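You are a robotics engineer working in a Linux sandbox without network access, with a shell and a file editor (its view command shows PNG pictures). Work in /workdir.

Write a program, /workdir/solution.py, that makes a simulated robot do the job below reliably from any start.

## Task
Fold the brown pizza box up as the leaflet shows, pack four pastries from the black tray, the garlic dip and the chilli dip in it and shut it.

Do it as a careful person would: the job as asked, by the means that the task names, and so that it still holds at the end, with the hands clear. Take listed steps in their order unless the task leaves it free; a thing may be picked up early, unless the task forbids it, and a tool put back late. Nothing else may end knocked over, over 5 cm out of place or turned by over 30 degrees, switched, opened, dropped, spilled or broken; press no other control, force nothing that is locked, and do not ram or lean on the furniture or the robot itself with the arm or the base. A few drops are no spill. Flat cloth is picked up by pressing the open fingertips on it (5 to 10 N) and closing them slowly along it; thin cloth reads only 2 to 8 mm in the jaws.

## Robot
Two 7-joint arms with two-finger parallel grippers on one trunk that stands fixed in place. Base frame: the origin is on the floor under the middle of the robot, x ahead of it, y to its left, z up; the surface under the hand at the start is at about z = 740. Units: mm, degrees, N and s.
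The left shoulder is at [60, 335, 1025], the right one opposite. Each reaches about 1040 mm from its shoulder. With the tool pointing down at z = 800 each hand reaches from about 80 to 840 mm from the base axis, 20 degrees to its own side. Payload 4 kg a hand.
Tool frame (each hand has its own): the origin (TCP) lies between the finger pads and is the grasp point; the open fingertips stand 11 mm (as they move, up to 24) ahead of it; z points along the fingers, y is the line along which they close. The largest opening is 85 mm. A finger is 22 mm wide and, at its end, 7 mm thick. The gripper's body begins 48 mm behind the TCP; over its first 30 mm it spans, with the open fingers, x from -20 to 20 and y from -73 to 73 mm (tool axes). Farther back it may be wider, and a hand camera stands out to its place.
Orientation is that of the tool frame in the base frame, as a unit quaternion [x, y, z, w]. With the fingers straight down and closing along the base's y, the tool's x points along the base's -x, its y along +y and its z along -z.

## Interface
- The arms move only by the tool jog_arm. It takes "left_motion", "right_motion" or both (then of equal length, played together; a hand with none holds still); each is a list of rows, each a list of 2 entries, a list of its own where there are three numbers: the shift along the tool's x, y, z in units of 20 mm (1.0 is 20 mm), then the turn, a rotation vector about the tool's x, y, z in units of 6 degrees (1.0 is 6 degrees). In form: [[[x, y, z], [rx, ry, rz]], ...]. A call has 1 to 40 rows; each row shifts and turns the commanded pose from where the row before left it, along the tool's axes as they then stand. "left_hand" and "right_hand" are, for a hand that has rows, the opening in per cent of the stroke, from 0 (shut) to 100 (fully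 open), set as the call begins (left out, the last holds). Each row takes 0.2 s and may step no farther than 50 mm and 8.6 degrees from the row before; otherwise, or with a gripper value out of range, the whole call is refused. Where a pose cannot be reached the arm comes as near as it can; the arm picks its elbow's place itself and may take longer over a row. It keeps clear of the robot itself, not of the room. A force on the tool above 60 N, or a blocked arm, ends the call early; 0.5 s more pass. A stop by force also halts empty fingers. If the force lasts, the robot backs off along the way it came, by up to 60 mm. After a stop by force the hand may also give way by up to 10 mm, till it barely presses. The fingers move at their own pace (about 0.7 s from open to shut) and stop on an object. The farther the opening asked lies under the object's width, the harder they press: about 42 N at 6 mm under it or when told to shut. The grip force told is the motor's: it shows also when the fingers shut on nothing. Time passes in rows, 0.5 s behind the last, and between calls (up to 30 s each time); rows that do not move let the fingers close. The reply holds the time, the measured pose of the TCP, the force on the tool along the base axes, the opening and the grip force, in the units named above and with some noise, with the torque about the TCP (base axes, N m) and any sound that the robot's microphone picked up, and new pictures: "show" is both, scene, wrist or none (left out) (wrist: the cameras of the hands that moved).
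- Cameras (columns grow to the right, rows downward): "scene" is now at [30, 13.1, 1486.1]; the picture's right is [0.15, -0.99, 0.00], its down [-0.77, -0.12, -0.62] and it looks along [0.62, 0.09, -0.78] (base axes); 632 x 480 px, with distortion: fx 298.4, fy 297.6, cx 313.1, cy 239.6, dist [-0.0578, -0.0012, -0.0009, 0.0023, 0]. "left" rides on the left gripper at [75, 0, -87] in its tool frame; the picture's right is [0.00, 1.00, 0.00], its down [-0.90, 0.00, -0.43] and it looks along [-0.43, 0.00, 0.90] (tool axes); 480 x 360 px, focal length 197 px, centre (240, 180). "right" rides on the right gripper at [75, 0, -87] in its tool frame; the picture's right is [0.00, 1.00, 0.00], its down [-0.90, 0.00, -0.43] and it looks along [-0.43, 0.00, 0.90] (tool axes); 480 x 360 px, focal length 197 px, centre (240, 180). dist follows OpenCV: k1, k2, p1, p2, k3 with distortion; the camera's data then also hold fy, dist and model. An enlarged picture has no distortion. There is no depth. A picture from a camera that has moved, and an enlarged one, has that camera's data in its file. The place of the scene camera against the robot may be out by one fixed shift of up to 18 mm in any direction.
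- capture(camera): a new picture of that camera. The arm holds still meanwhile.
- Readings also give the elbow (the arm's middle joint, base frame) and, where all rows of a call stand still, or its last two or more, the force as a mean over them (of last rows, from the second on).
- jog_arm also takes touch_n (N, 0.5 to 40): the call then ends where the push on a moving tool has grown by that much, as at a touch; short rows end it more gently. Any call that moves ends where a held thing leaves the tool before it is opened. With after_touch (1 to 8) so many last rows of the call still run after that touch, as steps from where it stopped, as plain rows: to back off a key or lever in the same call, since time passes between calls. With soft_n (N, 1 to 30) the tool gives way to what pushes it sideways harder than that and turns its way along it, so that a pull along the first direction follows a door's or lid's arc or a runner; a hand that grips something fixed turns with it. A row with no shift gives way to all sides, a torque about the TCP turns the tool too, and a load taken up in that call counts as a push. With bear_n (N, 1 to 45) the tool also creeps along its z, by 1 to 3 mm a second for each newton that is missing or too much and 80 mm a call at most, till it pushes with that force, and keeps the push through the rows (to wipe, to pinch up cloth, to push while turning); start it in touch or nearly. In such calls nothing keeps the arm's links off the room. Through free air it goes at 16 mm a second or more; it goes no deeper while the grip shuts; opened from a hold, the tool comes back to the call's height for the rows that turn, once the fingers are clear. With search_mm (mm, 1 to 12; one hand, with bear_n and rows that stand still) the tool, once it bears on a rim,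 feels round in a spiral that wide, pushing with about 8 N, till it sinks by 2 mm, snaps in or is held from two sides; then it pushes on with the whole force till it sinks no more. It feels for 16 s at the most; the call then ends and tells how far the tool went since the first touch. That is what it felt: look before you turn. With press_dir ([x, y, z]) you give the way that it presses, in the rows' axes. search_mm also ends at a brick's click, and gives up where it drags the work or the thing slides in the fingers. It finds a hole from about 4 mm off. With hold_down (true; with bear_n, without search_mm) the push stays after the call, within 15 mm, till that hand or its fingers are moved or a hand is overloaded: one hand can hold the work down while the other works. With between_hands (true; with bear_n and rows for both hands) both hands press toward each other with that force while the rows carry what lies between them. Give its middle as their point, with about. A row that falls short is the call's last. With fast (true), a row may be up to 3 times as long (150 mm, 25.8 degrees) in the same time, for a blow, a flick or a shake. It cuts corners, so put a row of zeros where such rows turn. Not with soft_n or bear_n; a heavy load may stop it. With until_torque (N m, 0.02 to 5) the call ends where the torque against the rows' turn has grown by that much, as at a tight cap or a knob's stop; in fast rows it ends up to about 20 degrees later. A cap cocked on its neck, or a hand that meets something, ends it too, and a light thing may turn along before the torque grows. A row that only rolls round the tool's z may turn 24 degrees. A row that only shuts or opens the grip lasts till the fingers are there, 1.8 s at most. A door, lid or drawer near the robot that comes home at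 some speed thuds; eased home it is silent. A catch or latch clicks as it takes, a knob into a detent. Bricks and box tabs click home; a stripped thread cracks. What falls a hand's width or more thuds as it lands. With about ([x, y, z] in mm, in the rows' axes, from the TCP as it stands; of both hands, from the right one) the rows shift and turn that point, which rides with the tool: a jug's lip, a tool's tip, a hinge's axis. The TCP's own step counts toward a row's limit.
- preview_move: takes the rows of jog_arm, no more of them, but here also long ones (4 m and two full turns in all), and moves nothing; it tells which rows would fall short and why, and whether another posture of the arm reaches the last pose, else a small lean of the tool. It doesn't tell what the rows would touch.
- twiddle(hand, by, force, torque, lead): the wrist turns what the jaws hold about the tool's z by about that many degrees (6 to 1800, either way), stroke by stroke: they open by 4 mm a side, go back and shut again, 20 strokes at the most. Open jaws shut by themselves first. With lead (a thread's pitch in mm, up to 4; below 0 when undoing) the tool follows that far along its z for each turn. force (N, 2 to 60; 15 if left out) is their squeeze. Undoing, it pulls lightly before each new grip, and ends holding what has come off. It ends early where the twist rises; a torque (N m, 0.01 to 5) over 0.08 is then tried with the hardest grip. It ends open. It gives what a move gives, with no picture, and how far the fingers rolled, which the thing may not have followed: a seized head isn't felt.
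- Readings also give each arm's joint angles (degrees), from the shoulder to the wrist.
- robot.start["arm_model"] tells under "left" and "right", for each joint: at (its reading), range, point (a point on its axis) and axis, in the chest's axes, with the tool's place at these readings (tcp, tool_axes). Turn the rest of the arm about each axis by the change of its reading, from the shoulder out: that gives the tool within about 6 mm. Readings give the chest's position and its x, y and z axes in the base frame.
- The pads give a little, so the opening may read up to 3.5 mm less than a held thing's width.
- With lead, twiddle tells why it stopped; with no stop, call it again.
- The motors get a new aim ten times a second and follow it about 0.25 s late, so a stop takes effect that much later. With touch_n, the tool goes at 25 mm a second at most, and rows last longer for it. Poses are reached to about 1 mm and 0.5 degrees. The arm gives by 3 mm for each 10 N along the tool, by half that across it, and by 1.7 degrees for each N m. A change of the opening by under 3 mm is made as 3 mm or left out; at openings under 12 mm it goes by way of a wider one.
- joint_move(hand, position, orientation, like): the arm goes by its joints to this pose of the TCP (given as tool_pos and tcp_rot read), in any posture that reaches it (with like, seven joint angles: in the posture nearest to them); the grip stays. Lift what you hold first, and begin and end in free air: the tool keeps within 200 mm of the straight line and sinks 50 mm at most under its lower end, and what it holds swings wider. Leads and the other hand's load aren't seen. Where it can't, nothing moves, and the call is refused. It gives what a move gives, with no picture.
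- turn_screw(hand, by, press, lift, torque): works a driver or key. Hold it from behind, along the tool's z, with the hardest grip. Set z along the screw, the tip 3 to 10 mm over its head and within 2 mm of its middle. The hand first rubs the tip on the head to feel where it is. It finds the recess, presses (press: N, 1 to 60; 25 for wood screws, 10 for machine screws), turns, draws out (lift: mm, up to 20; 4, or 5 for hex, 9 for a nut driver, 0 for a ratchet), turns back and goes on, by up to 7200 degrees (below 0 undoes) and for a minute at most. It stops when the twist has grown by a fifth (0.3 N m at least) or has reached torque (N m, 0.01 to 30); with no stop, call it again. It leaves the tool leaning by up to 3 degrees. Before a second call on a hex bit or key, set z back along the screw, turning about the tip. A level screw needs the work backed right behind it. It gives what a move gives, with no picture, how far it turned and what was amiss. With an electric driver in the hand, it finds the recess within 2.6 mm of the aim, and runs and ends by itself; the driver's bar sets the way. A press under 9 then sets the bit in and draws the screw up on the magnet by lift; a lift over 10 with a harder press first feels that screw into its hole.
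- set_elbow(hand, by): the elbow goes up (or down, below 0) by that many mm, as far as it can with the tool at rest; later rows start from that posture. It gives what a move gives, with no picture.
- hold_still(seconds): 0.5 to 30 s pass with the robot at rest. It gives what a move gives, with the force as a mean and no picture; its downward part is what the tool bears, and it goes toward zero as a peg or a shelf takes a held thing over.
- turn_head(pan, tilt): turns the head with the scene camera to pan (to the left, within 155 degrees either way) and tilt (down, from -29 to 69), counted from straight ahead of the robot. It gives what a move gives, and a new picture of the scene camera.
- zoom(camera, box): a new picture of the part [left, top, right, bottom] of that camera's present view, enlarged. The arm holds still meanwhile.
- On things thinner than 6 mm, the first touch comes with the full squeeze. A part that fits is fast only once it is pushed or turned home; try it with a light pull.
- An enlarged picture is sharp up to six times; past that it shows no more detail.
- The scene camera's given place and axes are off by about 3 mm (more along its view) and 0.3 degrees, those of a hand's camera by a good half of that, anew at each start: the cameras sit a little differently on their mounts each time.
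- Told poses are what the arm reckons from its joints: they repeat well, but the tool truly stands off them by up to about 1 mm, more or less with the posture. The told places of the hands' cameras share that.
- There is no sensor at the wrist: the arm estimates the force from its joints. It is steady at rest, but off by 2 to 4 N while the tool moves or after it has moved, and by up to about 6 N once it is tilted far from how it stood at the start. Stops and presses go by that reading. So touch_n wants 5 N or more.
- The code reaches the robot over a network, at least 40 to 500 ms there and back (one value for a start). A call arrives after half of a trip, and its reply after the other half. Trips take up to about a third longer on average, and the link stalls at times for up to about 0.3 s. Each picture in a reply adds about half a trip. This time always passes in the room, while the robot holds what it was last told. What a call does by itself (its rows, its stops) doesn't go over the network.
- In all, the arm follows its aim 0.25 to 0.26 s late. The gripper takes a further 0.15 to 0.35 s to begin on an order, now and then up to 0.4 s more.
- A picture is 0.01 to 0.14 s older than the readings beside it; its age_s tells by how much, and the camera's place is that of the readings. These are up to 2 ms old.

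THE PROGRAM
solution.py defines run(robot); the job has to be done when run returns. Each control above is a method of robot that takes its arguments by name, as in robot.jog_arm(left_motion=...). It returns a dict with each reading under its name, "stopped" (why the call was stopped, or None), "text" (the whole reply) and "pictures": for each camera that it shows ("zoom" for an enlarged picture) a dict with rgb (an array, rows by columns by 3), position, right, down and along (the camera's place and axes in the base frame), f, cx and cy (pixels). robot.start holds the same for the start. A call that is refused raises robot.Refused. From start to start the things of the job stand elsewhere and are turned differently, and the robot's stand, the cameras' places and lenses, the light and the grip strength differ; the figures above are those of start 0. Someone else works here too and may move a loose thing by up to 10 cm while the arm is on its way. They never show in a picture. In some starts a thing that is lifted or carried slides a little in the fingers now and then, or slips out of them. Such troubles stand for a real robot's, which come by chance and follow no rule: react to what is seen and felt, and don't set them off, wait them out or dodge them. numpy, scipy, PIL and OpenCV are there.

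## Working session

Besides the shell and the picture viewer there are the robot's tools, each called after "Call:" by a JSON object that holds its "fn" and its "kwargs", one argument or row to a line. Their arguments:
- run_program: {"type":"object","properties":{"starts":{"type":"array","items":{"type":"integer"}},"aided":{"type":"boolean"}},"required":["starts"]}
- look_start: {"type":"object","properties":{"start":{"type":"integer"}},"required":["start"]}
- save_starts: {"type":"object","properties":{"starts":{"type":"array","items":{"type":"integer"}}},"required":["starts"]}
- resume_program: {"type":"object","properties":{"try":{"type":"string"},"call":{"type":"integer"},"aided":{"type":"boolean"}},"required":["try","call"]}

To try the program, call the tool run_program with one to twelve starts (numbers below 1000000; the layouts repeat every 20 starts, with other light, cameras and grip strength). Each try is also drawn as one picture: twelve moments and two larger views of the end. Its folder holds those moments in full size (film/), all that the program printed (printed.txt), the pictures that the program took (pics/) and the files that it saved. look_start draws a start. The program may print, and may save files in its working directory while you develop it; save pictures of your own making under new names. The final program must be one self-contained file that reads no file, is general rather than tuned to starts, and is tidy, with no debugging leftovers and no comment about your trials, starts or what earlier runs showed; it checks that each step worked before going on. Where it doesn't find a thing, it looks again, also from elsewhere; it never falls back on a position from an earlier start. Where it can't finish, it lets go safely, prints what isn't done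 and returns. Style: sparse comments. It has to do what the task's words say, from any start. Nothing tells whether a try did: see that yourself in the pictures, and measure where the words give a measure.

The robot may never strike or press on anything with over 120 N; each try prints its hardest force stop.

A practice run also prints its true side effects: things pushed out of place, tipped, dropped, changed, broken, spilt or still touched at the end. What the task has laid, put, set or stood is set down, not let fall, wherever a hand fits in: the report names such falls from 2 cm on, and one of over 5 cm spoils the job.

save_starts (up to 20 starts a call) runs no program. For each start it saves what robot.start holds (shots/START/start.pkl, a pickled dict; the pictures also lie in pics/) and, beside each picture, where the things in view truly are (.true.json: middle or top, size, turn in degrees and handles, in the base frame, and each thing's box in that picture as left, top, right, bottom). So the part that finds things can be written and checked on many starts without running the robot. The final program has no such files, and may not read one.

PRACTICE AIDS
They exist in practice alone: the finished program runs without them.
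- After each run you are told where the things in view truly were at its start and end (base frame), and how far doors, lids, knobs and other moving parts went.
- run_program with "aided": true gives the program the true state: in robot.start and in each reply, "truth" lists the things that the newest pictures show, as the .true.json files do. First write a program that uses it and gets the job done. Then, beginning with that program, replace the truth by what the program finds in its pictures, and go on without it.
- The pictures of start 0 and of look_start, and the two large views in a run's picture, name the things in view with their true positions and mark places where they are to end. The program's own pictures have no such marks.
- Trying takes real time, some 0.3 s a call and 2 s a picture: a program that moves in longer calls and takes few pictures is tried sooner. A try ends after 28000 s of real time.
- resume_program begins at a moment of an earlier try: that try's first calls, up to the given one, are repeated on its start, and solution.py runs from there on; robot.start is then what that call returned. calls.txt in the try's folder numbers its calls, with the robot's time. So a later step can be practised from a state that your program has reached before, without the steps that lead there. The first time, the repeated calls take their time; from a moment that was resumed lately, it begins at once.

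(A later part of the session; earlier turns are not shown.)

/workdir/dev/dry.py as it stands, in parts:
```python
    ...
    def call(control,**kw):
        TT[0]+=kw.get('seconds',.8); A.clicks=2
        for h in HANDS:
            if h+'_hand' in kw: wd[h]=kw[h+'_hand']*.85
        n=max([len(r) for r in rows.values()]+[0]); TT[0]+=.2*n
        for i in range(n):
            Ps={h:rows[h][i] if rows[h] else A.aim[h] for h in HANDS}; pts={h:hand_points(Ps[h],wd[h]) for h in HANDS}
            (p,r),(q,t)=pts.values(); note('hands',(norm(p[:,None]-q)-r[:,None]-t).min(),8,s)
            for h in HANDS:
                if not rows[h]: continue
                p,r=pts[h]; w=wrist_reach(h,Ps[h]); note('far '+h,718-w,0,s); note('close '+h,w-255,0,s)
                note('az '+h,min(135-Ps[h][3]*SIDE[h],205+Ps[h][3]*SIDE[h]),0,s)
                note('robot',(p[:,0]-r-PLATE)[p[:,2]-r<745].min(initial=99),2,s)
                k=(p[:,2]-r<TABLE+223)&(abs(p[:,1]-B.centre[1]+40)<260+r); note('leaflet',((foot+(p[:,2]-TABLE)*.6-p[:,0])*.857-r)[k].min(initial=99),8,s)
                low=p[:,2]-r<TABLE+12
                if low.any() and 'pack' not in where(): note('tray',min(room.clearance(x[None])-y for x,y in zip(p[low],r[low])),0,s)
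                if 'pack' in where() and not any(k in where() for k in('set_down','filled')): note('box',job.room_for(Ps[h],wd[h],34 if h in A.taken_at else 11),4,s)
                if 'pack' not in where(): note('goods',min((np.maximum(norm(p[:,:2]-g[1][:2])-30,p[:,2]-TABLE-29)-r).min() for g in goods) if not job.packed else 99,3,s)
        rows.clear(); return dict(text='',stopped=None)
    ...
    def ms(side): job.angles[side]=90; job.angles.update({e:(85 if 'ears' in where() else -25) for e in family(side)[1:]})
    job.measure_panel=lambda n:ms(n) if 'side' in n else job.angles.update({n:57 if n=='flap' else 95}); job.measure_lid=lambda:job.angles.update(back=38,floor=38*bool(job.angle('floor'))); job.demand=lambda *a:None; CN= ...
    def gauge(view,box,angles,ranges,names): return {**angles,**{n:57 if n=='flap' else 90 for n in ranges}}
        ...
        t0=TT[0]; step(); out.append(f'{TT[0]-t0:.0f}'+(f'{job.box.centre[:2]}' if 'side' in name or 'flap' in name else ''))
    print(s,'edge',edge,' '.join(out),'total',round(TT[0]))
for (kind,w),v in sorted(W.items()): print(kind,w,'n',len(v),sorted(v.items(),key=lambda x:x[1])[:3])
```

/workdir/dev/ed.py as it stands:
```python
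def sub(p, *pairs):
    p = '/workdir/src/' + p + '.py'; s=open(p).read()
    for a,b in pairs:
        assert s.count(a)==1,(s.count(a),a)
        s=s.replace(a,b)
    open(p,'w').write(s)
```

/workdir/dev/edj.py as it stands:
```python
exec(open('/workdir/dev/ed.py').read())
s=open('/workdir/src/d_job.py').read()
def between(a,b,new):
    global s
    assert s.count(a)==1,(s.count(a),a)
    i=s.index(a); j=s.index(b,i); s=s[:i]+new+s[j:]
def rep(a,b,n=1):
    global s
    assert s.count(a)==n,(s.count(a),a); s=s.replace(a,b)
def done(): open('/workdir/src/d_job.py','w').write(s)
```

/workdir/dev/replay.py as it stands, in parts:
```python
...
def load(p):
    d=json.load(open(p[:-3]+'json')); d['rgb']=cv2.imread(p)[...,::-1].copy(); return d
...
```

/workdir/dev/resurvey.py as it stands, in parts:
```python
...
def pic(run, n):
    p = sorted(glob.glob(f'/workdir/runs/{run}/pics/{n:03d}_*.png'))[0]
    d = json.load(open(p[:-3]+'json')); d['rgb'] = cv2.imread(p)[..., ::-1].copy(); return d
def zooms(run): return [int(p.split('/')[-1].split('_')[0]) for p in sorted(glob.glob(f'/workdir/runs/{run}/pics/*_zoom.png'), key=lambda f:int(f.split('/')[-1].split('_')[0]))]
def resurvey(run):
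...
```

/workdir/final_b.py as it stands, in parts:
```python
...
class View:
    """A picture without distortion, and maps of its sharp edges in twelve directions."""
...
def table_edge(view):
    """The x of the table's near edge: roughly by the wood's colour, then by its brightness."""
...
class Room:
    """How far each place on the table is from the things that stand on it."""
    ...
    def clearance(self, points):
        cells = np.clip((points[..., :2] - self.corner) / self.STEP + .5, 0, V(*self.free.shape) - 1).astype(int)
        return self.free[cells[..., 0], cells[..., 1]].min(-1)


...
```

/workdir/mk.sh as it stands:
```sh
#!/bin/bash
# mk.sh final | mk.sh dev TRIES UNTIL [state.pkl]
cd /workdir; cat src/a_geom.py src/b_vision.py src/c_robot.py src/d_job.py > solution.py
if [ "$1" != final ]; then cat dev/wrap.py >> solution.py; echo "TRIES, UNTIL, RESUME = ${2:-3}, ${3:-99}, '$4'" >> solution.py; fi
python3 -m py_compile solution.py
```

View /tmp/a.png

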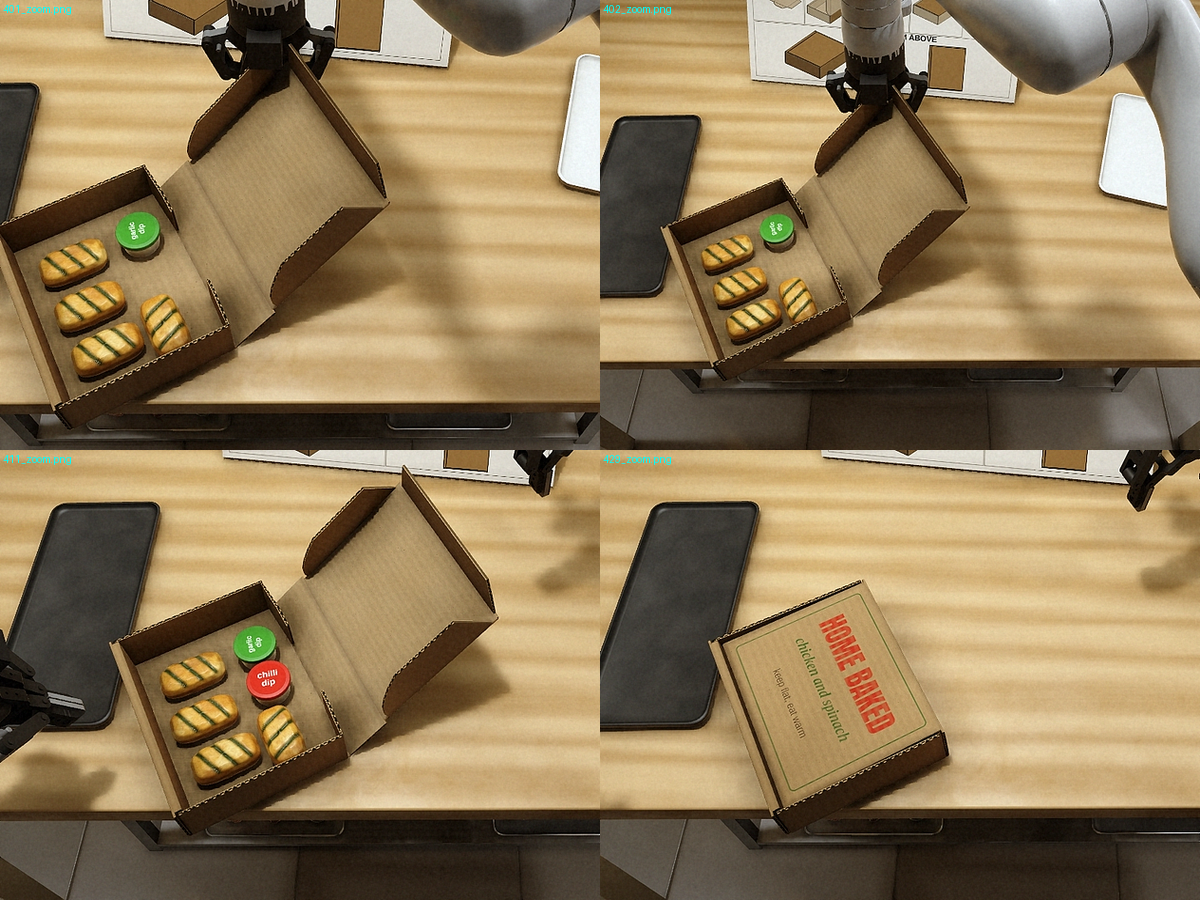

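```bash
cd /workdir; python3 mont.py 094_start268 3 480 386_zoom 392_right 393_zoom 394_right 397_right 401_zoom; sed -n 325,352p runs/094_start268/calls.txt | tr '\n' ';'; sed -n '/def in_box/,/def shut/p' src/d_job.py
```

```text
6
325 777.6 s jog_arm;326 779.3 s jog_arm;327 780.4 s jog_arm;328 781.3 s jog_arm;329 781.8 s zoom;330 785.4 s jog_arm;331 790.2 s jog_arm;332 792.6 s jog_arm;333 794.4 s jog_arm;334 796.3 s jog_arm;335 797.9 s jog_arm;336 803.5 s jog_arm;337 803.7 s zoom;338 808.6 s jog_arm;339 811.5 s jog_arm;340 812.5 s jog_arm;341 814.2 s jog_arm;342 815.3 s jog_arm;343 816.3 s jog_arm;344 816.6 s zoom;345 821.5 s jog_arm;346 823.8 s jog_arm;347 825.5 s jog_arm;348 827.6 s jog_arm;349 829.2 s jog_arm;350 834.8 s jog_arm;351 835.0 s zoom;352 836.4 s zoom;    def in_box(self, spot):
        return (abs(self.box.local(V(*spot[:2], TABLE))[:2]) < (100, 80)).all()

    def outside(self, kind, view, middle, halves, step, fallen):
        """The things of this kind in the picture that are not packed yet, the nearest to the middle first."""
        things = find(kind, view, middle[0] + span(halves[0], step), middle[1] + span(halves[1], step), fallen)
        packed = [self.box.point(*slot[1:3])[:2] for slot in self.packed]
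        loose = [thing for thing in things if thing[0] > self.edge and all(norm(thing[:2] - at) > 20 for at in packed)]
        return sorted(loose, key=lambda thing: norm(thing[:2] - middle[:2]))

    def hand_for(self, spot):
        """Gives the hand on this spot's side, and takes the other away from the box."""
        hand, other = HANDS[::1 if spot[1] > self.box.centre[1] - 80 * self.box.front else -1]
        if abs(self.arms.aim[other][1] - self.box.centre[1]) < 380:
            away = V(min(self.box.centre[0], 520), self.box.centre[1] + 430 * SIDE[other], TABLE + 150)
            self.travel(other, np.r_[away, self.arms.aim[other][3], 0, 0])
        return hand

    def look_from_above(self, kind, spot):
        hand, spot = self.hand_for(spot), V(*spot[:2], TABLE + 150)
        spot[2] = max(spot[2], self.headroom(spot))
        self.travel(hand, within_reach(hand, np.r_[spot, 0, 0, 0]), width=85, show='wrist')
        return self.outside(kind, self.wrist_view(hand), spot, (160, 160), 1.5, True)

    def look_from_afar(self, kind, side, fallen):
        middle = V(self.edge + 250, 340 * side, TABLE)
        things = self.outside(kind, self.scene(middle, 370), middle, (270, 370), 1.5, fallen)
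        return sorted((thing for thing in things if not self.in_box(thing)),
                      key=lambda thing: (thing[3] != UPRIGHT, norm(thing[:2] - self.box.centre[:2])))

    def looks(self, kind):
        """Looks where a thing was lost, then on its usual side, on the other, and where the box may hide it."""
        usual = 1 if kind == 'pastry' else -1
        if self.lost is not None:
            yield self.look_from_above(kind, self.lost)
        yield from (self.look_from_afar(kind, side, False) for side in (usual, -usual))
        self.park()
        yield from (self.look_from_afar(kind, side, True) for side in (usual, -usual))
        yield from (self.look_from_above(kind, self.box.point(x, y))
                    for x, y in ((0, 0), (160, 0), (160, -230), (0, -330)))

    def wrist_view(self, hand):
        return View(self.arms.read['pictures'][hand])

    def headroom(self, points):
        """The least height at which a hand clears the box's walls and its raised lid at these places."""
        lid, (x, y, _) = corners(self.angles, family('lid')), self.box.local(points).T
        by_lid = (abs(x) < 210) & (y < -60) & (y > lid[:, 1].min() - 110)
        return TABLE + np.where(by_lid, lid[:, 2].max() + 42, np.where((abs(x) < 190) & (abs(y) < 170), 92, 0))

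    def travel(self, hand, tool, **options):
        """Goes to a pose, over the box where that is in the way."""
        marks = np.linspace(self.arms.aim[hand], tool, 13)
        floor = self.headroom(marks[:, :3])
        marks[:, 2] = np.max([marks[:, 2], floor, np.r_[floor[1:], 0], np.r_[0, floor[:-1]]], 0)
        self.arms.move(hand, *[within_reach(hand, mark) for mark in marks], tool, **options)

    def room_for(self, tool, opening, load=11):
        """How far the hand, and a load of this half length in it, stays from the box at this pose."""
        card = self.box.place(rims(self.angles))
        x, y, z = ((card - tool[:3]) @ orient(*tool[3:])).T
        behind = tips(opening) - z
        half_x = np.interp(behind, (25, 35, 41, 100, 104, 170), (load, 11, 20, 20, 38, 48))
        half_y = np.interp(behind, (0, 35, 51, 88), (7, 14, 31, 62)) + opening * np.interp(behind, (45, 88), (.5, .13))
        hand = np.max([abs(x) - half_x, abs(y) - half_y, -behind], 0)
        camera = np.max([abs(x - 65) - 32, abs(y) - 28, z + 62], 0)
        return min(hand.min(), camera.min())

    def best_grip(self, hand, kind, thing, azimuth, others):
        """The pose, opening and width of the grip that keeps best clear of the box and of other things."""
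        if kind == 'pastry':
            ways = ((False, (0, 180)), (True, (90, -90)))
        else:
            ways = ((False, (90, -90) if thing[3] == ON_SIDE else range(0, 360, 15)),)
        grips = []
        for endways, turns in ways:
            width = breadth(kind, thing, endways)
            for turn, more in itertools.product(turnable(hand, thing[2] + V(*turns)), (18, 12, 7)):
                covered = fingers(thing, turn, width + more)
                over_rim = (abs(self.room.clearance(covered[:, None]) + 5) < 11).any()
                tool = within_reach(hand, pose((*thing[:2], TABLE + 8 + 5 * over_rim), turn, at=tips(width) * Z), 50)
                room = min(gap(covered, others), self.room_for(tool, width + more) + 2)
                worth = min(4, room) - 3 * endways - .1 * over_rim + .01 * more - .002 * abs(turn - azimuth)
                grips.append((worth, tool, width + more, width))
        return max(grips, key=lambda grip: grip[0])[1:]

    def grip_lightly(self, hand, tool, opening, width):
        """Closes in one go to a little under the thing's width; across a pastry only so far that it just carries."""
        arms = self.arms
        arms.move(hand, np.r_[tool[:2], arms.aim[hand][2], tool[3:]], drawn_back(tool, 45), width=opening)
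        arms.move(hand, drawn_back(tool, 30), tool, step=10, **({} if self.lost is None else {'touch_n': 7}))
        arms.grip(hand, width - (1.5 + 1.2 * self.misses if width == 36 else 4.5), show='wrist')
        arms.taken_at[hand], self.gripped = tool, self.wrist_view(hand)

    def holds(self, hand):
        """Whether the gripped thing is still there. A light grip hardly shows in the force, so the camera is asked."""
        if self.arms.squeeze(hand) > 3:
            return True
        self.arms.call('capture', camera=hand)
        return alike(self.gripped, self.wrist_view(hand)) > .52

    def lift(self, hand, kind, *way):
        self.arms.move(hand, *way or [shift(self.arms.aim[hand], 33 * Z)], step=10)
        if not self.holds(hand):
            self.misses += 1
            raise Trouble(f'the {kind} has not come up')

    def set_down(self, hand, tool, opening):
        self.arms.move(hand, shift(tool, 8 * Z), touch_n=8)
        self.arms.taken_at.pop(hand)
        self.arms.move(hand, shift(tool, 3 * Z), tool)
        self.arms.grip(hand, opening)
        self.arms.move(hand, drawn_back(tool, 25), step=20)

    def way_to_roll(self, hand, kind, thing, others):
        """The hand's azimuth for rolling a thing where it lies, or None if there is no room for that."""
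        if (self.room.clearance(thing[None]) > 58 and gap(thing[None, :2], others) > 58
                and self.edge + 55 < thing[0] < self.edge + 270):
            turn = wrap(thing[2], 180) if kind == 'pastry' else thing[2]
            for azimuth in turnable(hand, (turn - 90, turn + 90)):
                poses = [rolling(kind, thing, azimuth, lean, 13) for lean in (-35, 10, 52)]
                if all(268 < wrist_reach(hand, tool) < 705 and self.room_for(tool, 82) > 8 for tool in poses):
                    return azimuth
        return None

    def roll(self, hand, kind, thing, azimuth):
        """Turns a fallen thing onto its next face."""
        heights = (13, 19) if kind == 'pastry' else (13.5, 22)
        before, after = heights[::-1] if thing[3] == ON_SIDE else heights
        width, held = breadth(kind, thing, True), functools.partial(rolling, kind, thing, azimuth)
        self.travel(hand, held(0, 70))
        self.grip_lightly(hand, held(-35, before), width + 16, width)
        self.lift(hand, kind, held(-35, 31))
        self.arms.move(hand, held(52, 31), step=8, turn=6)
        self.set_down(hand, held(52, after), width + 14)
        self.arms.move(hand, drawn_back(held(52, after), 60), held(0, 70))

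    def free_spot(self, hand, kind, thing, others):
        """Where to lay a thing to grip it again: on its tray if it is upright there, else where it can be rolled."""
        def worth(spot):
            body = np.vstack([fingers(spot, spot[2], 16), fingers(spot, spot[2] + 90, 46)])
            around = np.vstack([body, fingers(spot, spot[2], 48), fingers(spot, spot[2] + 90, 74)])
            return min(6, gap(around, others)) - max(0, 12 + self.room.clearance(body[:, None]).max())
        if thing[3] == UPRIGHT and self.room.clearance(thing[None]) < 0:
            spots = [thing + V(*offset, 0, 0) for offset in itertools.product(span(90, 3), repeat=2)]
            spot = max(spots, key=lambda spot: worth(spot) - .03 * norm(spot - thing))
            if worth(spot) > 2:
                return spot
        spots = [V(x, y, 0, thing[3]) for x in self.edge + np.arange(75, 255, 15) for y in span(555, 15)]
        for spot in sorted(spots, key=lambda spot: norm(spot[:2] - thing[:2])):
            if all(self.way_to_roll(hand, kind, spot + V(x, y, 0, 0), others) is not None
                   for x, y in ((-10, -10), (10, 10), (-10, 10), (10, -10))):
                return spot
        raise Trouble(f'there is no room to turn the {kind} over')

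    def ground(self, spot):
        """The point of the table, the tray or the box's floor at this spot."""
        point = V(*spot[:2], TABLE)
        return point + Z * (CARD if self.in_box(spot) else 3.5 * (self.room.clearance(point[None]) < 0))

    def placing(self, thing, tool, spot, azimuth):
        """The pose at this azimuth that puts a thing, gripped at the pose `tool`, on this spot."""
        turn = rot(Z, azimuth - tool[3])
        return np.r_[self.ground(spot) + turn @ (tool[:3] - self.ground(thing)), azimuth, turn[:2, :2] @ tool[4:]]

    def take(self, hand, kind, thing, azimuth):
        """Grips a thing, after moving it clear or turning it upright if need be. Gives where it lay and the grip."""
        others = []
        for _ in range(9):
            tool, opening, _ = self.best_grip(hand, kind, thing, azimuth, others)
            back = 18 * (self.room_for(tool, opening) > 20)
            self.travel(hand, shift(tool, rot(Z, tool[3]) @ V(-back, 0, 50)), width=opening, show='wrist')
            view, fallen = self.wrist_view(hand), self.lost is not None or thing[3] != UPRIGHT
            seen = self.outside(kind, view, thing, (130, 130), 1., fallen)
            if not seen:
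                raise Trouble(f'the {kind} is not where it was seen')
            before, thing = thing, seen[0]
            others = [(name, other) for name in KINDS for other in find(name, view, *thing[:2, None] + span(130, 1.))
                      if norm(other[:2] - thing[:2]) > 28]
            if norm(thing[:2] - before[:2]) > 12:
                continue
            tool, opening, width = self.best_grip(hand, kind, thing, azimuth, others)
            if thing[3] == UPRIGHT and width == breadth(kind, thing):
                self.grip_lightly(hand, tool, opening, width)
                return thing, tool
            way = None if thing[3] == UPRIGHT else self.way_to_roll(hand, kind, thing, others)
            if thing[3] != UPRIGHT:
                self.lost = thing
            if way is not None:
                self.roll(hand, kind, thing, way)
                continue
            spot = self.free_spot(hand, kind, thing, others)
            ends = turnable(hand, tool[3] + spot[2] - thing[2] + V(0, 180))
            place = self.placing(thing, tool, spot, min(ends, key=lambda end: abs(end - tool[3])))
            self.grip_lightly(hand, tool, opening, width)
            self.lift(hand, kind)
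            self.travel(hand, shift(place, 33 * Z), step=25)
            self.set_down(hand, place, width + 10)
            thing = V(*spot[:2], thing[2] + place[3] - tool[3], thing[3])
        raise Trouble(f'the {kind} cannot be gripped')

    def carry_to_wall(self, hand, place):
        """Carries a thing low over the table, round the lid if need be, to the wall nearest to its place."""
        start, (x, y, _) = self.arms.aim[hand], self.box.local(place[:3])
        end = corners(self.angles, family('lid'))[:, 1].min() - 85
        along = self.box.local(start[:3])[1]
        gates = ([(x, 132, place[3])] if along > 0 else
                 [(150, end, self.box.yaw)] * int(along < end) + [(150, y, self.box.yaw)])
        way = [start] + [shift(self.placing(start, start, self.box.point(x, y), turn), 3 * Z) for x, y, turn in gates]
        way = [within_reach(hand, mark) for a, b in zip(way, way[1:]) for mark in np.linspace(a, b, 9)[1:]]
        if all(self.room_for(mark, 44, 34) > 3 and wrist_reach(hand, mark) < 712 for mark in way):
            self.arms.move(hand, *way, step=30)

    def filled(self, hand, slot):
        """Whether the hand's camera sees the thing in its place."""
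        spot = self.box.point(*slot[1:3])
        for height in (45, 40):
            self.arms.rise(hand, height, show='wrist')
            things = find(slot[0], self.wrist_view(hand), *spot[:2, None] + span(70, 1.), fallen=height == 40)
            if any(norm(thing[:2] - spot[:2]) < 16 for thing in things):
                return True
        return False

    def pack(self, slot):
        kind, x, y, azimuth = slot
        if self.retry:
            self.aside()
            self.locate(['back'])
        thing = next((things[0] for things in self.looks(kind) if things), None)
        if thing is None:
            raise Trouble(f'no {kind} was found')
        hand = self.hand_for(thing)
        try:
            thing, tool = self.take(hand, kind, thing,
                                    self.box.yaw + self.box.front * azimuth * (hand == self.hands[0]))

            def in_slot():
                return self.placing(thing, tool, self.box.point(x, y), self.box.yaw + self.box.front * azimuth)
            self.lift(hand, kind)
            self.carry_to_wall(hand, in_slot())
            self.locate(['back'])
            self.travel(hand, shift(in_slot(), 62 * Z), step=25)
            if not self.holds(hand):
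                raise Trouble(f'the {kind} has slipped out')
            self.set_down(hand, in_slot(), breadth(kind, thing) + 7)
            if not self.filled(hand, slot):
                raise Trouble(f'the {kind} is not in its place in the box')
        except Trouble:
            self.lost = self.arms.aim[hand]
            if hand in self.arms.taken_at:
                self.arms.wait(.5)
                # An empty hand must not come down on what it has lost.
                self.arms.taken_at[hand] = shift(self.arms.taken_at[hand], 22 * (not self.holds(hand)) * Z)
            raise
        self.packed.append(slot)
        self.lost, self.misses = None, 0

    def shut(self):
```

View /tmp/a.png

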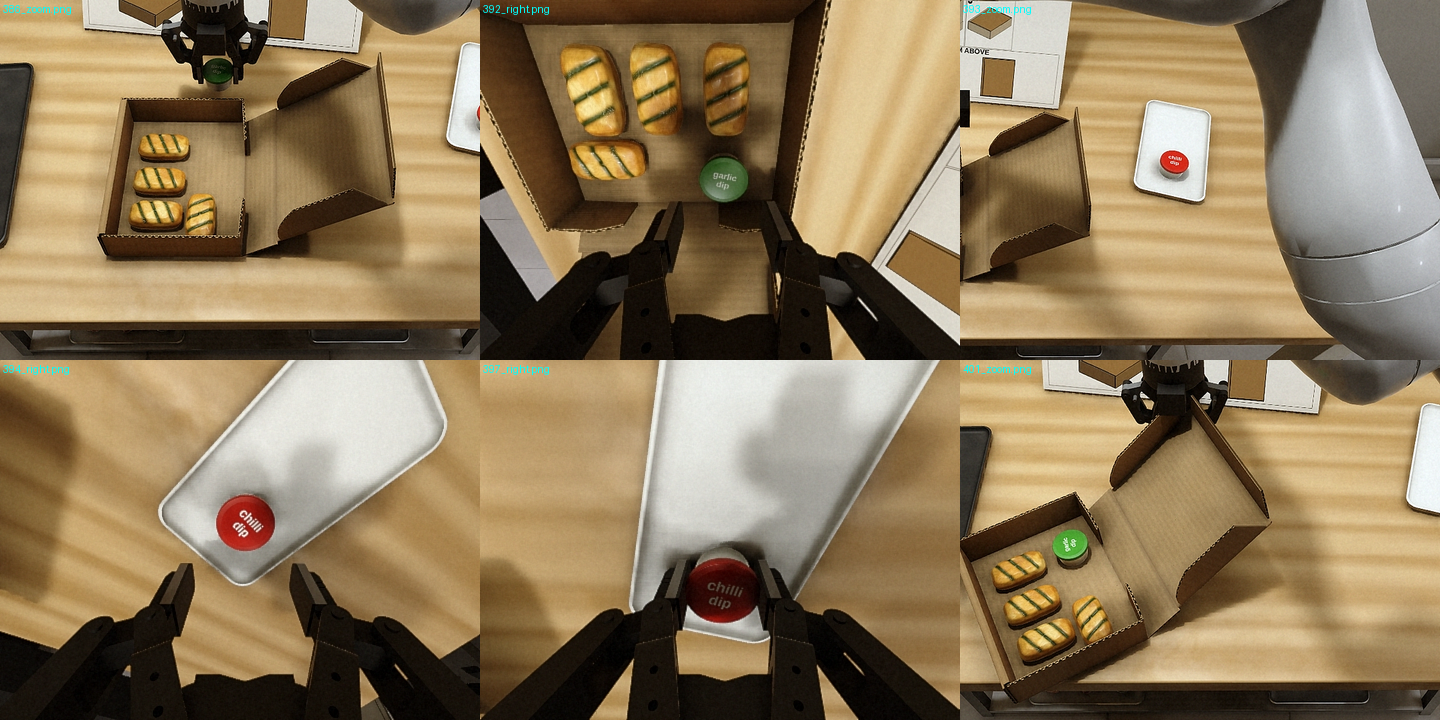

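```bash
cd /workdir; python3 - <<'EOF'
from PIL import Image
a=Image.open('runs/094_start268/pics/401_zoom.png'); b=Image.open('runs/094_start268/pics/402_zoom.png'); c=Image.open('runs/094_start268/film/05_214s.png'); print(a.size,b.size,c.size)
W=Image.new('RGB',(1200,450))
w,h=b.size
W.paste(b.crop((int(w*.33),0,int(w*.63),int(h*.4))).resize((450,450),Image.LANCZOS),(0,0))
w,h=c.size
W.paste(c.crop((int(w*.2),int(h*.35),int(w*.7),int(h*.75))).resize((750,450),Image.LANCZOS),(450,0))
W.save('/tmp/a.png')
EOF
sed -n '/def free_place/,/def slide_to_edge/p' src/d_job.py; sed -n '/^class Room/,/^def [a-z]/p' src/b_vision.py; grep -n "def rims" -A10 src/*.py
```

```text
(632, 479) (632, 479) (640, 400)
    def free_place(self, start, outline, xs, yaw=0):
        """The frame with the most room for this outline that the box can slide to."""
        def worth(frame):
            between = start.moved(*(frame.centre - start.centre)[:2] / 2, (frame.yaw - start.yaw) / 2)
            return (min(20, self.room.clearance(frame.place(outline))) - .03 * abs(frame.centre[1] - start.centre[1])
                    + .5 * min(5, self.room.clearance(between.place(outline))) - .04 * abs(frame.centre[0] - 480))
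        return max((Frame(x, start.centre[1] + y, yaw, start.front) for x in xs for y in span(130, 4)), key=worth)

    def work_place(self, outline):
        return self.free_place(self.box, outline, self.edge + 152 + np.arange(0, 160, 6))

    def slide_to_edge(self):
class Room:
    """How far each place on the table is from the things that stand on it."""
    STEP = 2.5

    def __init__(self, view, edge):
        xs, ys = np.arange(edge + 8, edge + 600, self.STEP), span(650, self.STEP)
        picture, valid = view.plan(xs, ys, TABLE + 6)
        warmth = cv2.blur(picture[..., 0] - picture[..., 2], (2, 2))
        plain = np.uint8(valid & (warmth < .35 * np.median(warmth[valid])))
        plain, taken = cv2.morphologyEx(plain, cv2.MORPH_OPEN, np.ones((3, 3))), np.zeros_like(plain)
        for outline in cv2.findContours(plain, cv2.RETR_EXTERNAL, cv2.CHAIN_APPROX_SIMPLE)[0]:
            if cv2.contourArea(outline) * self.STEP ** 2 > 4000:
                cv2.fillConvexPoly(taken, cv2.convexHull(outline), 1)
        taken = np.pad(taken, ((80, 0), (0, 0)))
        outside, inside = (cv2.distanceTransform(mask, cv2.DIST_L2, 5) for mask in (1 - taken, taken))
        self.corner, self.free = V(xs[0] - 80 * self.STEP, ys[0]), (outside - inside) * self.STEP

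    def clearance(self, points):
        cells = np.clip((points[..., :2] - self.corner) / self.STEP + .5, 0, V(*self.free.shape) - 1).astype(int)
        return self.free[cells[..., 0], cells[..., 1]].min(-1)


# A thing on the table is [x, y, heading, how it lies]; one on its side is rolled a quarter turn about its heading.
UPRIGHT, ON_SIDE, UPSIDE_DOWN = range(3)


def gap(points, things):
src/a_geom.py:164:def rims(angles):
src/a_geom.py-165-    """Points along the edges of all panels."""
src/a_geom.py-166-    return outlines(tuple(angles.items()))
src/a_geom.py-167-
src/a_geom.py-168-
src/a_geom.py-169-@functools.lru_cache(2)
src/a_geom.py-170-def outlines(angles):
src/a_geom.py-171-    panels = [PANELS[name][2] @ R.T + t for name, (R, t) in folded(dict(angles)).items()]
src/a_geom.py-172-    return np.vstack([dotted(a, b, 6) for panel in panels for a, b in zip(panel, np.roll(panel, -1, 0))])
src/a_geom.py-173-
src/a_geom.py-174-
```

View /tmp/a.png

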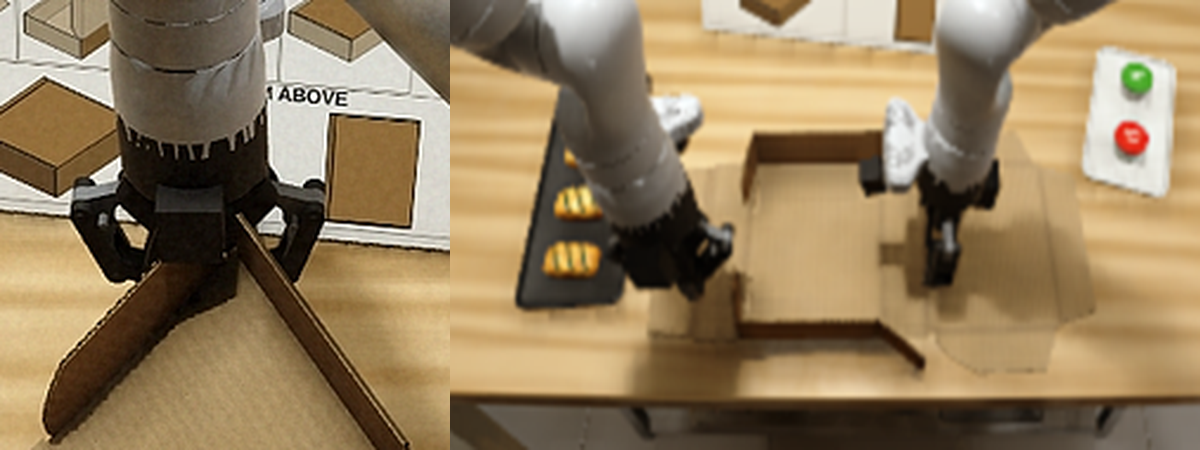

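```bash
cd /workdir; python3 - <<'EOF'
import json,glob
for s in range(20):
    L=None
    for f in glob.glob(f'/workdir/shots/{s}/**/*.true.json',recursive=True):
        e=json.load(open(f)); e=e if isinstance(e,list) else e.get('things',e)
        for t in e:
            if 'leaflet' in t['name']: L=t
    print(s,L and {k:L[k] for k in L if k in('centre','yaw','size')})
EOF
timeout 560 python3 dev/dry.py 2>&1 | grep "^[0-9]* edge" | sed -E 's/^([0-9]+ edge [0-9.]+).*(\[[^]]*\])[^[]*$/\1 \2/'; cat dev/resurvey.py | head -30
```

```text
0 None
1 None
2 None
3 None
4 None
5 None
6 None
7 None
8 None
9 None
10 None
11 None
12 None
13 None
14 None
15 None
16 None
17 None
18 None
19 None
0 edge 349.0 [501. 121.]
1 edge 249.0 [437. -35.]
2 edge 299.0 [481. -19.]
3 edge 301.0 [477.  93.]
4 edge 250.0 [432. 136.]
5 edge 350.0 [502. 106.]
6 edge 351.0 [503.  15.]
7 edge 351.0 [503. 146.]
8 edge 299.0 [487.  94.]
9 edge 201.0 [389. 130.]
10 edge 301.0 [483.  43.]
11 edge 394.0 [546. -33.]
12 edge 350.0 [502. 118.]
13 edge 301.0 [477. -54.]
14 edge 299.0 [481. -49.]
15 edge 350.0 [502. -19.]
16 edge 400.0 [552.  49.]
17 edge 350.0 [502. -62.]
18 edge 251.0 [439. -78.]
19 edge 350.0 [502.  19.]
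exec(open('/workdir/dev/load.py').read())
def pic(run, n):
    p = sorted(glob.glob(f'/workdir/runs/{run}/pics/{n:03d}_*.png'))[0]
    d = json.load(open(p[:-3]+'json')); d['rgb'] = cv2.imread(p)[..., ::-1].copy(); return d
def zooms(run): return [int(p.split('/')[-1].split('_')[0]) for p in sorted(glob.glob(f'/workdir/runs/{run}/pics/*_zoom.png'), key=lambda f:int(f.split('/')[-1].split('_')[0]))]
def resurvey(run):
    z = zooms(run)
    view = View(pic(run, z[0]))
    seen, score, _ = max((fit(view, Frame(480, 0, 0, front), {}, ALL, 180, 45) for front in (1, -1)), key=lambda f: f[1])
    k = 1
    if score <= .45:
        seen, score, _ = max((fit(View(pic(run, z[1])), Frame(480, 0, 0, front), {}, ALL, 320, 90) for front in (1, -1)), key=lambda f: f[1]); k = 2
    seen, s2, lift = fit(View(pic(run, z[k])), seen, {}, ALL, 12, 3, depth=True)
    close = []
    for n in z[k+2:k+6]:
        f = fit(View(pic(run, n)), seen, {}, ALL, 30, 1.5); close.append(np.r_[f[0].centre[:2], f[0].yaw]); print(n, close[-1].round(1), round(f[1],2))
    box = Frame(*np.mean(close, 0), seen.front); turn = rot(Z, box.yaw - seen.yaw)
    print('survey', round(score,2), round(s2,2), round(lift,1), box.centre.round(1), round(box.yaw,1))
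    return box, (turn, box.centre - turn @ (seen.centre + lift * Z))
```

```bash
cd /workdir; cat > /tmp/foot.py <<'EOF'
exec(open('/workdir/dev/resurvey.py').read())
import io
ends={0:(501,121),1:(437,-35),2:(481,-19),3:(477,93),4:(432,136),5:(502,106),6:(503,15),7:(503,146),8:(487,94),9:(389,130),10:(483,43),11:(546,-33),12:(502,118),13:(477,-54),14:(481,-49),15:(502,-19),16:(552,49),17:(502,-62),18:(439,-78),19:(502,19)}
for run in [f'094_start{s}' for s in range(260,270)]+[f'088_start{s}' for s in range(250,260)]:
    z=zooms(run); v=View(pic(run,z[2])); e=table_edge(v); room=Room(v,e); bx,by=ends[int(run[-3:])%20]
    fr=-1 if run.endswith('258') else 1
    out=[]
    for y in (-330,-280,-240,-200,-150,-100,-44):
        xs=np.arange(bx+100,bx+420,2.); c=room.clearance(np.c_[xs,xs*0+by+fr*y][:,None])
        k=np.nonzero(c>0)[0]; out.append(int(xs[k[-1]]-bx))
    print(run,e,out)
EOF
python3 /tmp/foot.py
```

```text
094_start260 336.0 [418, 418, 418, 338, 320, 306, 286]
094_start261 256.0 [418, 310, 242, 238, 232, 228, 222]
094_start262 310.0 [418, 362, 234, 228, 234, 242, 252]
094_start263 310.0 [418, 418, 418, 308, 236, 236, 236]
094_start264 262.0 [418, 418, 386, 246, 256, 268, 280]
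094_start265 360.0 [418, 418, 278, 278, 282, 282, 284]
094_start266 348.0 [418, 418, 418, 288, 280, 276, 268]
094_start267 350.0 [418, 418, 418, 418, 290, 286, 280]
094_start268 289.0 [418, 418, 268, 218, 226, 230, 236]
094_start269 188.0 [418, 300, 200, 202, 208, 212, 218]
088_start250 303.0 [250, 240, 238, 234, 230, 226, 220]
088_start251 396.0 [418, 418, 418, 418, 418, 418, 418]
088_start252 356.0 [418, 418, 278, 272, 272, 270, 270]
088_start253 289.0 [418, 418, 310, 212, 220, 232, 248]
088_start254 307.0 [418, 418, 418, 340, 246, 256, 264]
088_start255 347.0 [418, 418, 376, 358, 346, 348, 350]
088_start256 407.0 [418, 418, 250, 250, 256, 258, 264]
088_start257 346.0 [418, 344, 258, 260, 260, 262, 264]
088_start258 253.0 [230, 234, 240, 248, 254, 262, 272]
088_start259 354.0 [418, 286, 286, 290, 296, 302, 308]
```

```bash
cd /workdir; cat >> dev/dry.py <<'EOF'
EOF
python3 - <<'EOF'
s=open('/workdir/dev/dry.py').read()
if 'LOW' not in s:
    s=s.replace("    out=[]\n","""    out=[]; LOW=[]
    def ctw(hand,place,f=job.carry_to_wall):
        a=A.aim[hand]; f(hand,place); LOW.append('.' if A.aim[hand] is not a else 'H')
    job.carry_to_wall=ctw
""").replace("'total',round(TT[0]))","'total',round(TT[0]),'low',''.join(LOW))")
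    open('/workdir/dev/dry.py','w').write(s)
EOF
timeout 280 python3 dev/dry.py > /tmp/d0.txt 2>&1; grep -o "low .*" /tmp/d0.txt | cut -c5- | tr '\n' ' '; echo
cat > /tmp/e.py <<'EOF'
exec(open('/workdir/dev/edj.py').read())
rep("""        return min(hand.min(), camera.min())""","""        plug = np.max([abs(x + 42) - 22, abs(y) - 20, abs(z + 122) - 23], 0)
        return np.min([hand, camera, plug])""")
rep("[(150, end, self.box.yaw)] * int(along < end) + [(150, y, self.box.yaw)])","[(172, end, self.box.yaw)] * int(along < end) + [(172, -150, self.box.yaw), (150, y, self.box.yaw)])")
done()
EOF
python3 /tmp/e.py; timeout 280 python3 dev/dry.py > /tmp/d1.txt 2>&1; grep -o "low .*" /tmp/d1.txt | cut -c5- | tr '\n' ' '; echo; grep -v "^[0-9]* edge" /tmp/d1.txt | cut -c1-200
```

```text
...... ...... ...... ...... ...... ...... ...... ...... ...... ...... ...... ...... ...... ...... ...... ...... ...... ...... ...... ...... 
...... ...... ...... ...... ...... ...... ...... ...... ...... ...... ...... ...... ...... ...... ...... ...... ...... ...... ...... ...... 
close right lay_on_lid:1366>start_crease:1343 n 1 [(9, -12)]
close right lay_on_lid:1366>start_crease:1346 n 1 [(9, -9)]
goods front_wall:1216>raise_front:1181>lift_front:1158 n 1 [(4, 2)]
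room far_side:1018>slide_to_edge:996 n 3 [(14, -22), (0, -15), (7, -5)]
```

```bash
cd /workdir; sed -e "s/back=38,floor=38/back=46,floor=46/; s/{'back':38/{'back':46/" -e "s/if 'pack' in where() and not any/if 'carry_to_wall' in where() and h=='right': note('lid',job.room_for(Ps[h],44,11),14,s)\n                &/" dev/dry.py > /tmp/dry46.py; timeout 280 python3 /tmp/dry46.py > /tmp/d1.txt 2>&1; grep -o "low .*" /tmp/d1.txt | cut -c5- | tr '\n' ' '; echo; grep -v "^[0-9]* edge" /tmp/d1.txt | cut -c1-200; grep -h -o "back wall turns[^;]*" runs/09[0-3]*/*.txt | head -3; sed -n '/def stand_up/,/def lay_on_lid/p' src/d_job.py >/dev/null
```

```text
...... ...... ...... ...... ...... ...... ...... ...... ...... ...... ...... ...... ...... ...... ...... ...... ...... ...... ...... ...... 
close right lay_on_lid:1366>start_crease:1338 n 1 [(9, -9)]
close right lay_on_lid:1366>start_crease:1339 n 1 [(9, -9)]
close right lay_on_lid:1366>start_crease:1343 n 1 [(9, -9)]
close right lay_on_lid:1366>start_crease:1346 n 1 [(9, -9)]
close right lay_on_lid:1366>start_crease:1347 n 1 [(9, -9)]
close right lay_on_lid:1366>start_crease:1348 n 1 [(9, -5)]
far left lay_on_lid:1368>tip:1287 n 7 [(13, -4), (1, -3), (17, -3)]
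far left stand_up:1355>take_front:1270>pinch:944>hover:926 n 9 [(13, -9), (17, -9), (1, -8)]
goods front_wall:1216>raise_front:1181>lift_front:1158 n 1 [(4, 2)]
lid pack:1646>carry_to_wall:1618 n 19 [(7, 9), (16, 9), (0, 13)]
room far_side:1018>slide_to_edge:996 n 3 [(14, -22), (0, -15), (7, -5)]
```

```bash
cd /workdir; cat > dev/ends.py <<'EOF'
import sys,glob
from PIL import Image, ImageDraw
runs=sorted(glob.glob(f'/workdir/runs/{sys.argv[1]}_start*')); w,h=280,212
W=Image.new('RGB',(w*5,h*2*((len(runs)+4)//5)))
for j,r in enumerate(runs):
    z=sorted(glob.glob(r+'/pics/*_zoom.png'),key=lambda f:int(f.split('/')[-1].split('_')[0]))
    for k,f in enumerate(z[-2:]):
        im=Image.open(f).convert('RGB'); a,b=im.size
        im=im.crop((int(a*.12),int(b*.15),int(a*.88),int(b*.91))).resize((w,h),Image.LANCZOS); ImageDraw.Draw(im).text((3,3),r[-3:],fill=(0,255,255))
        W.paste(im,(w*(j%5),h*(2*(j//5)+k)))
W.save('/tmp/a.png')
EOF
python3 dev/ends.py 094; ./mk.sh final; awk 'length>120' solution.py; cp solution.py final_c.py
```

```text
(no output)
```

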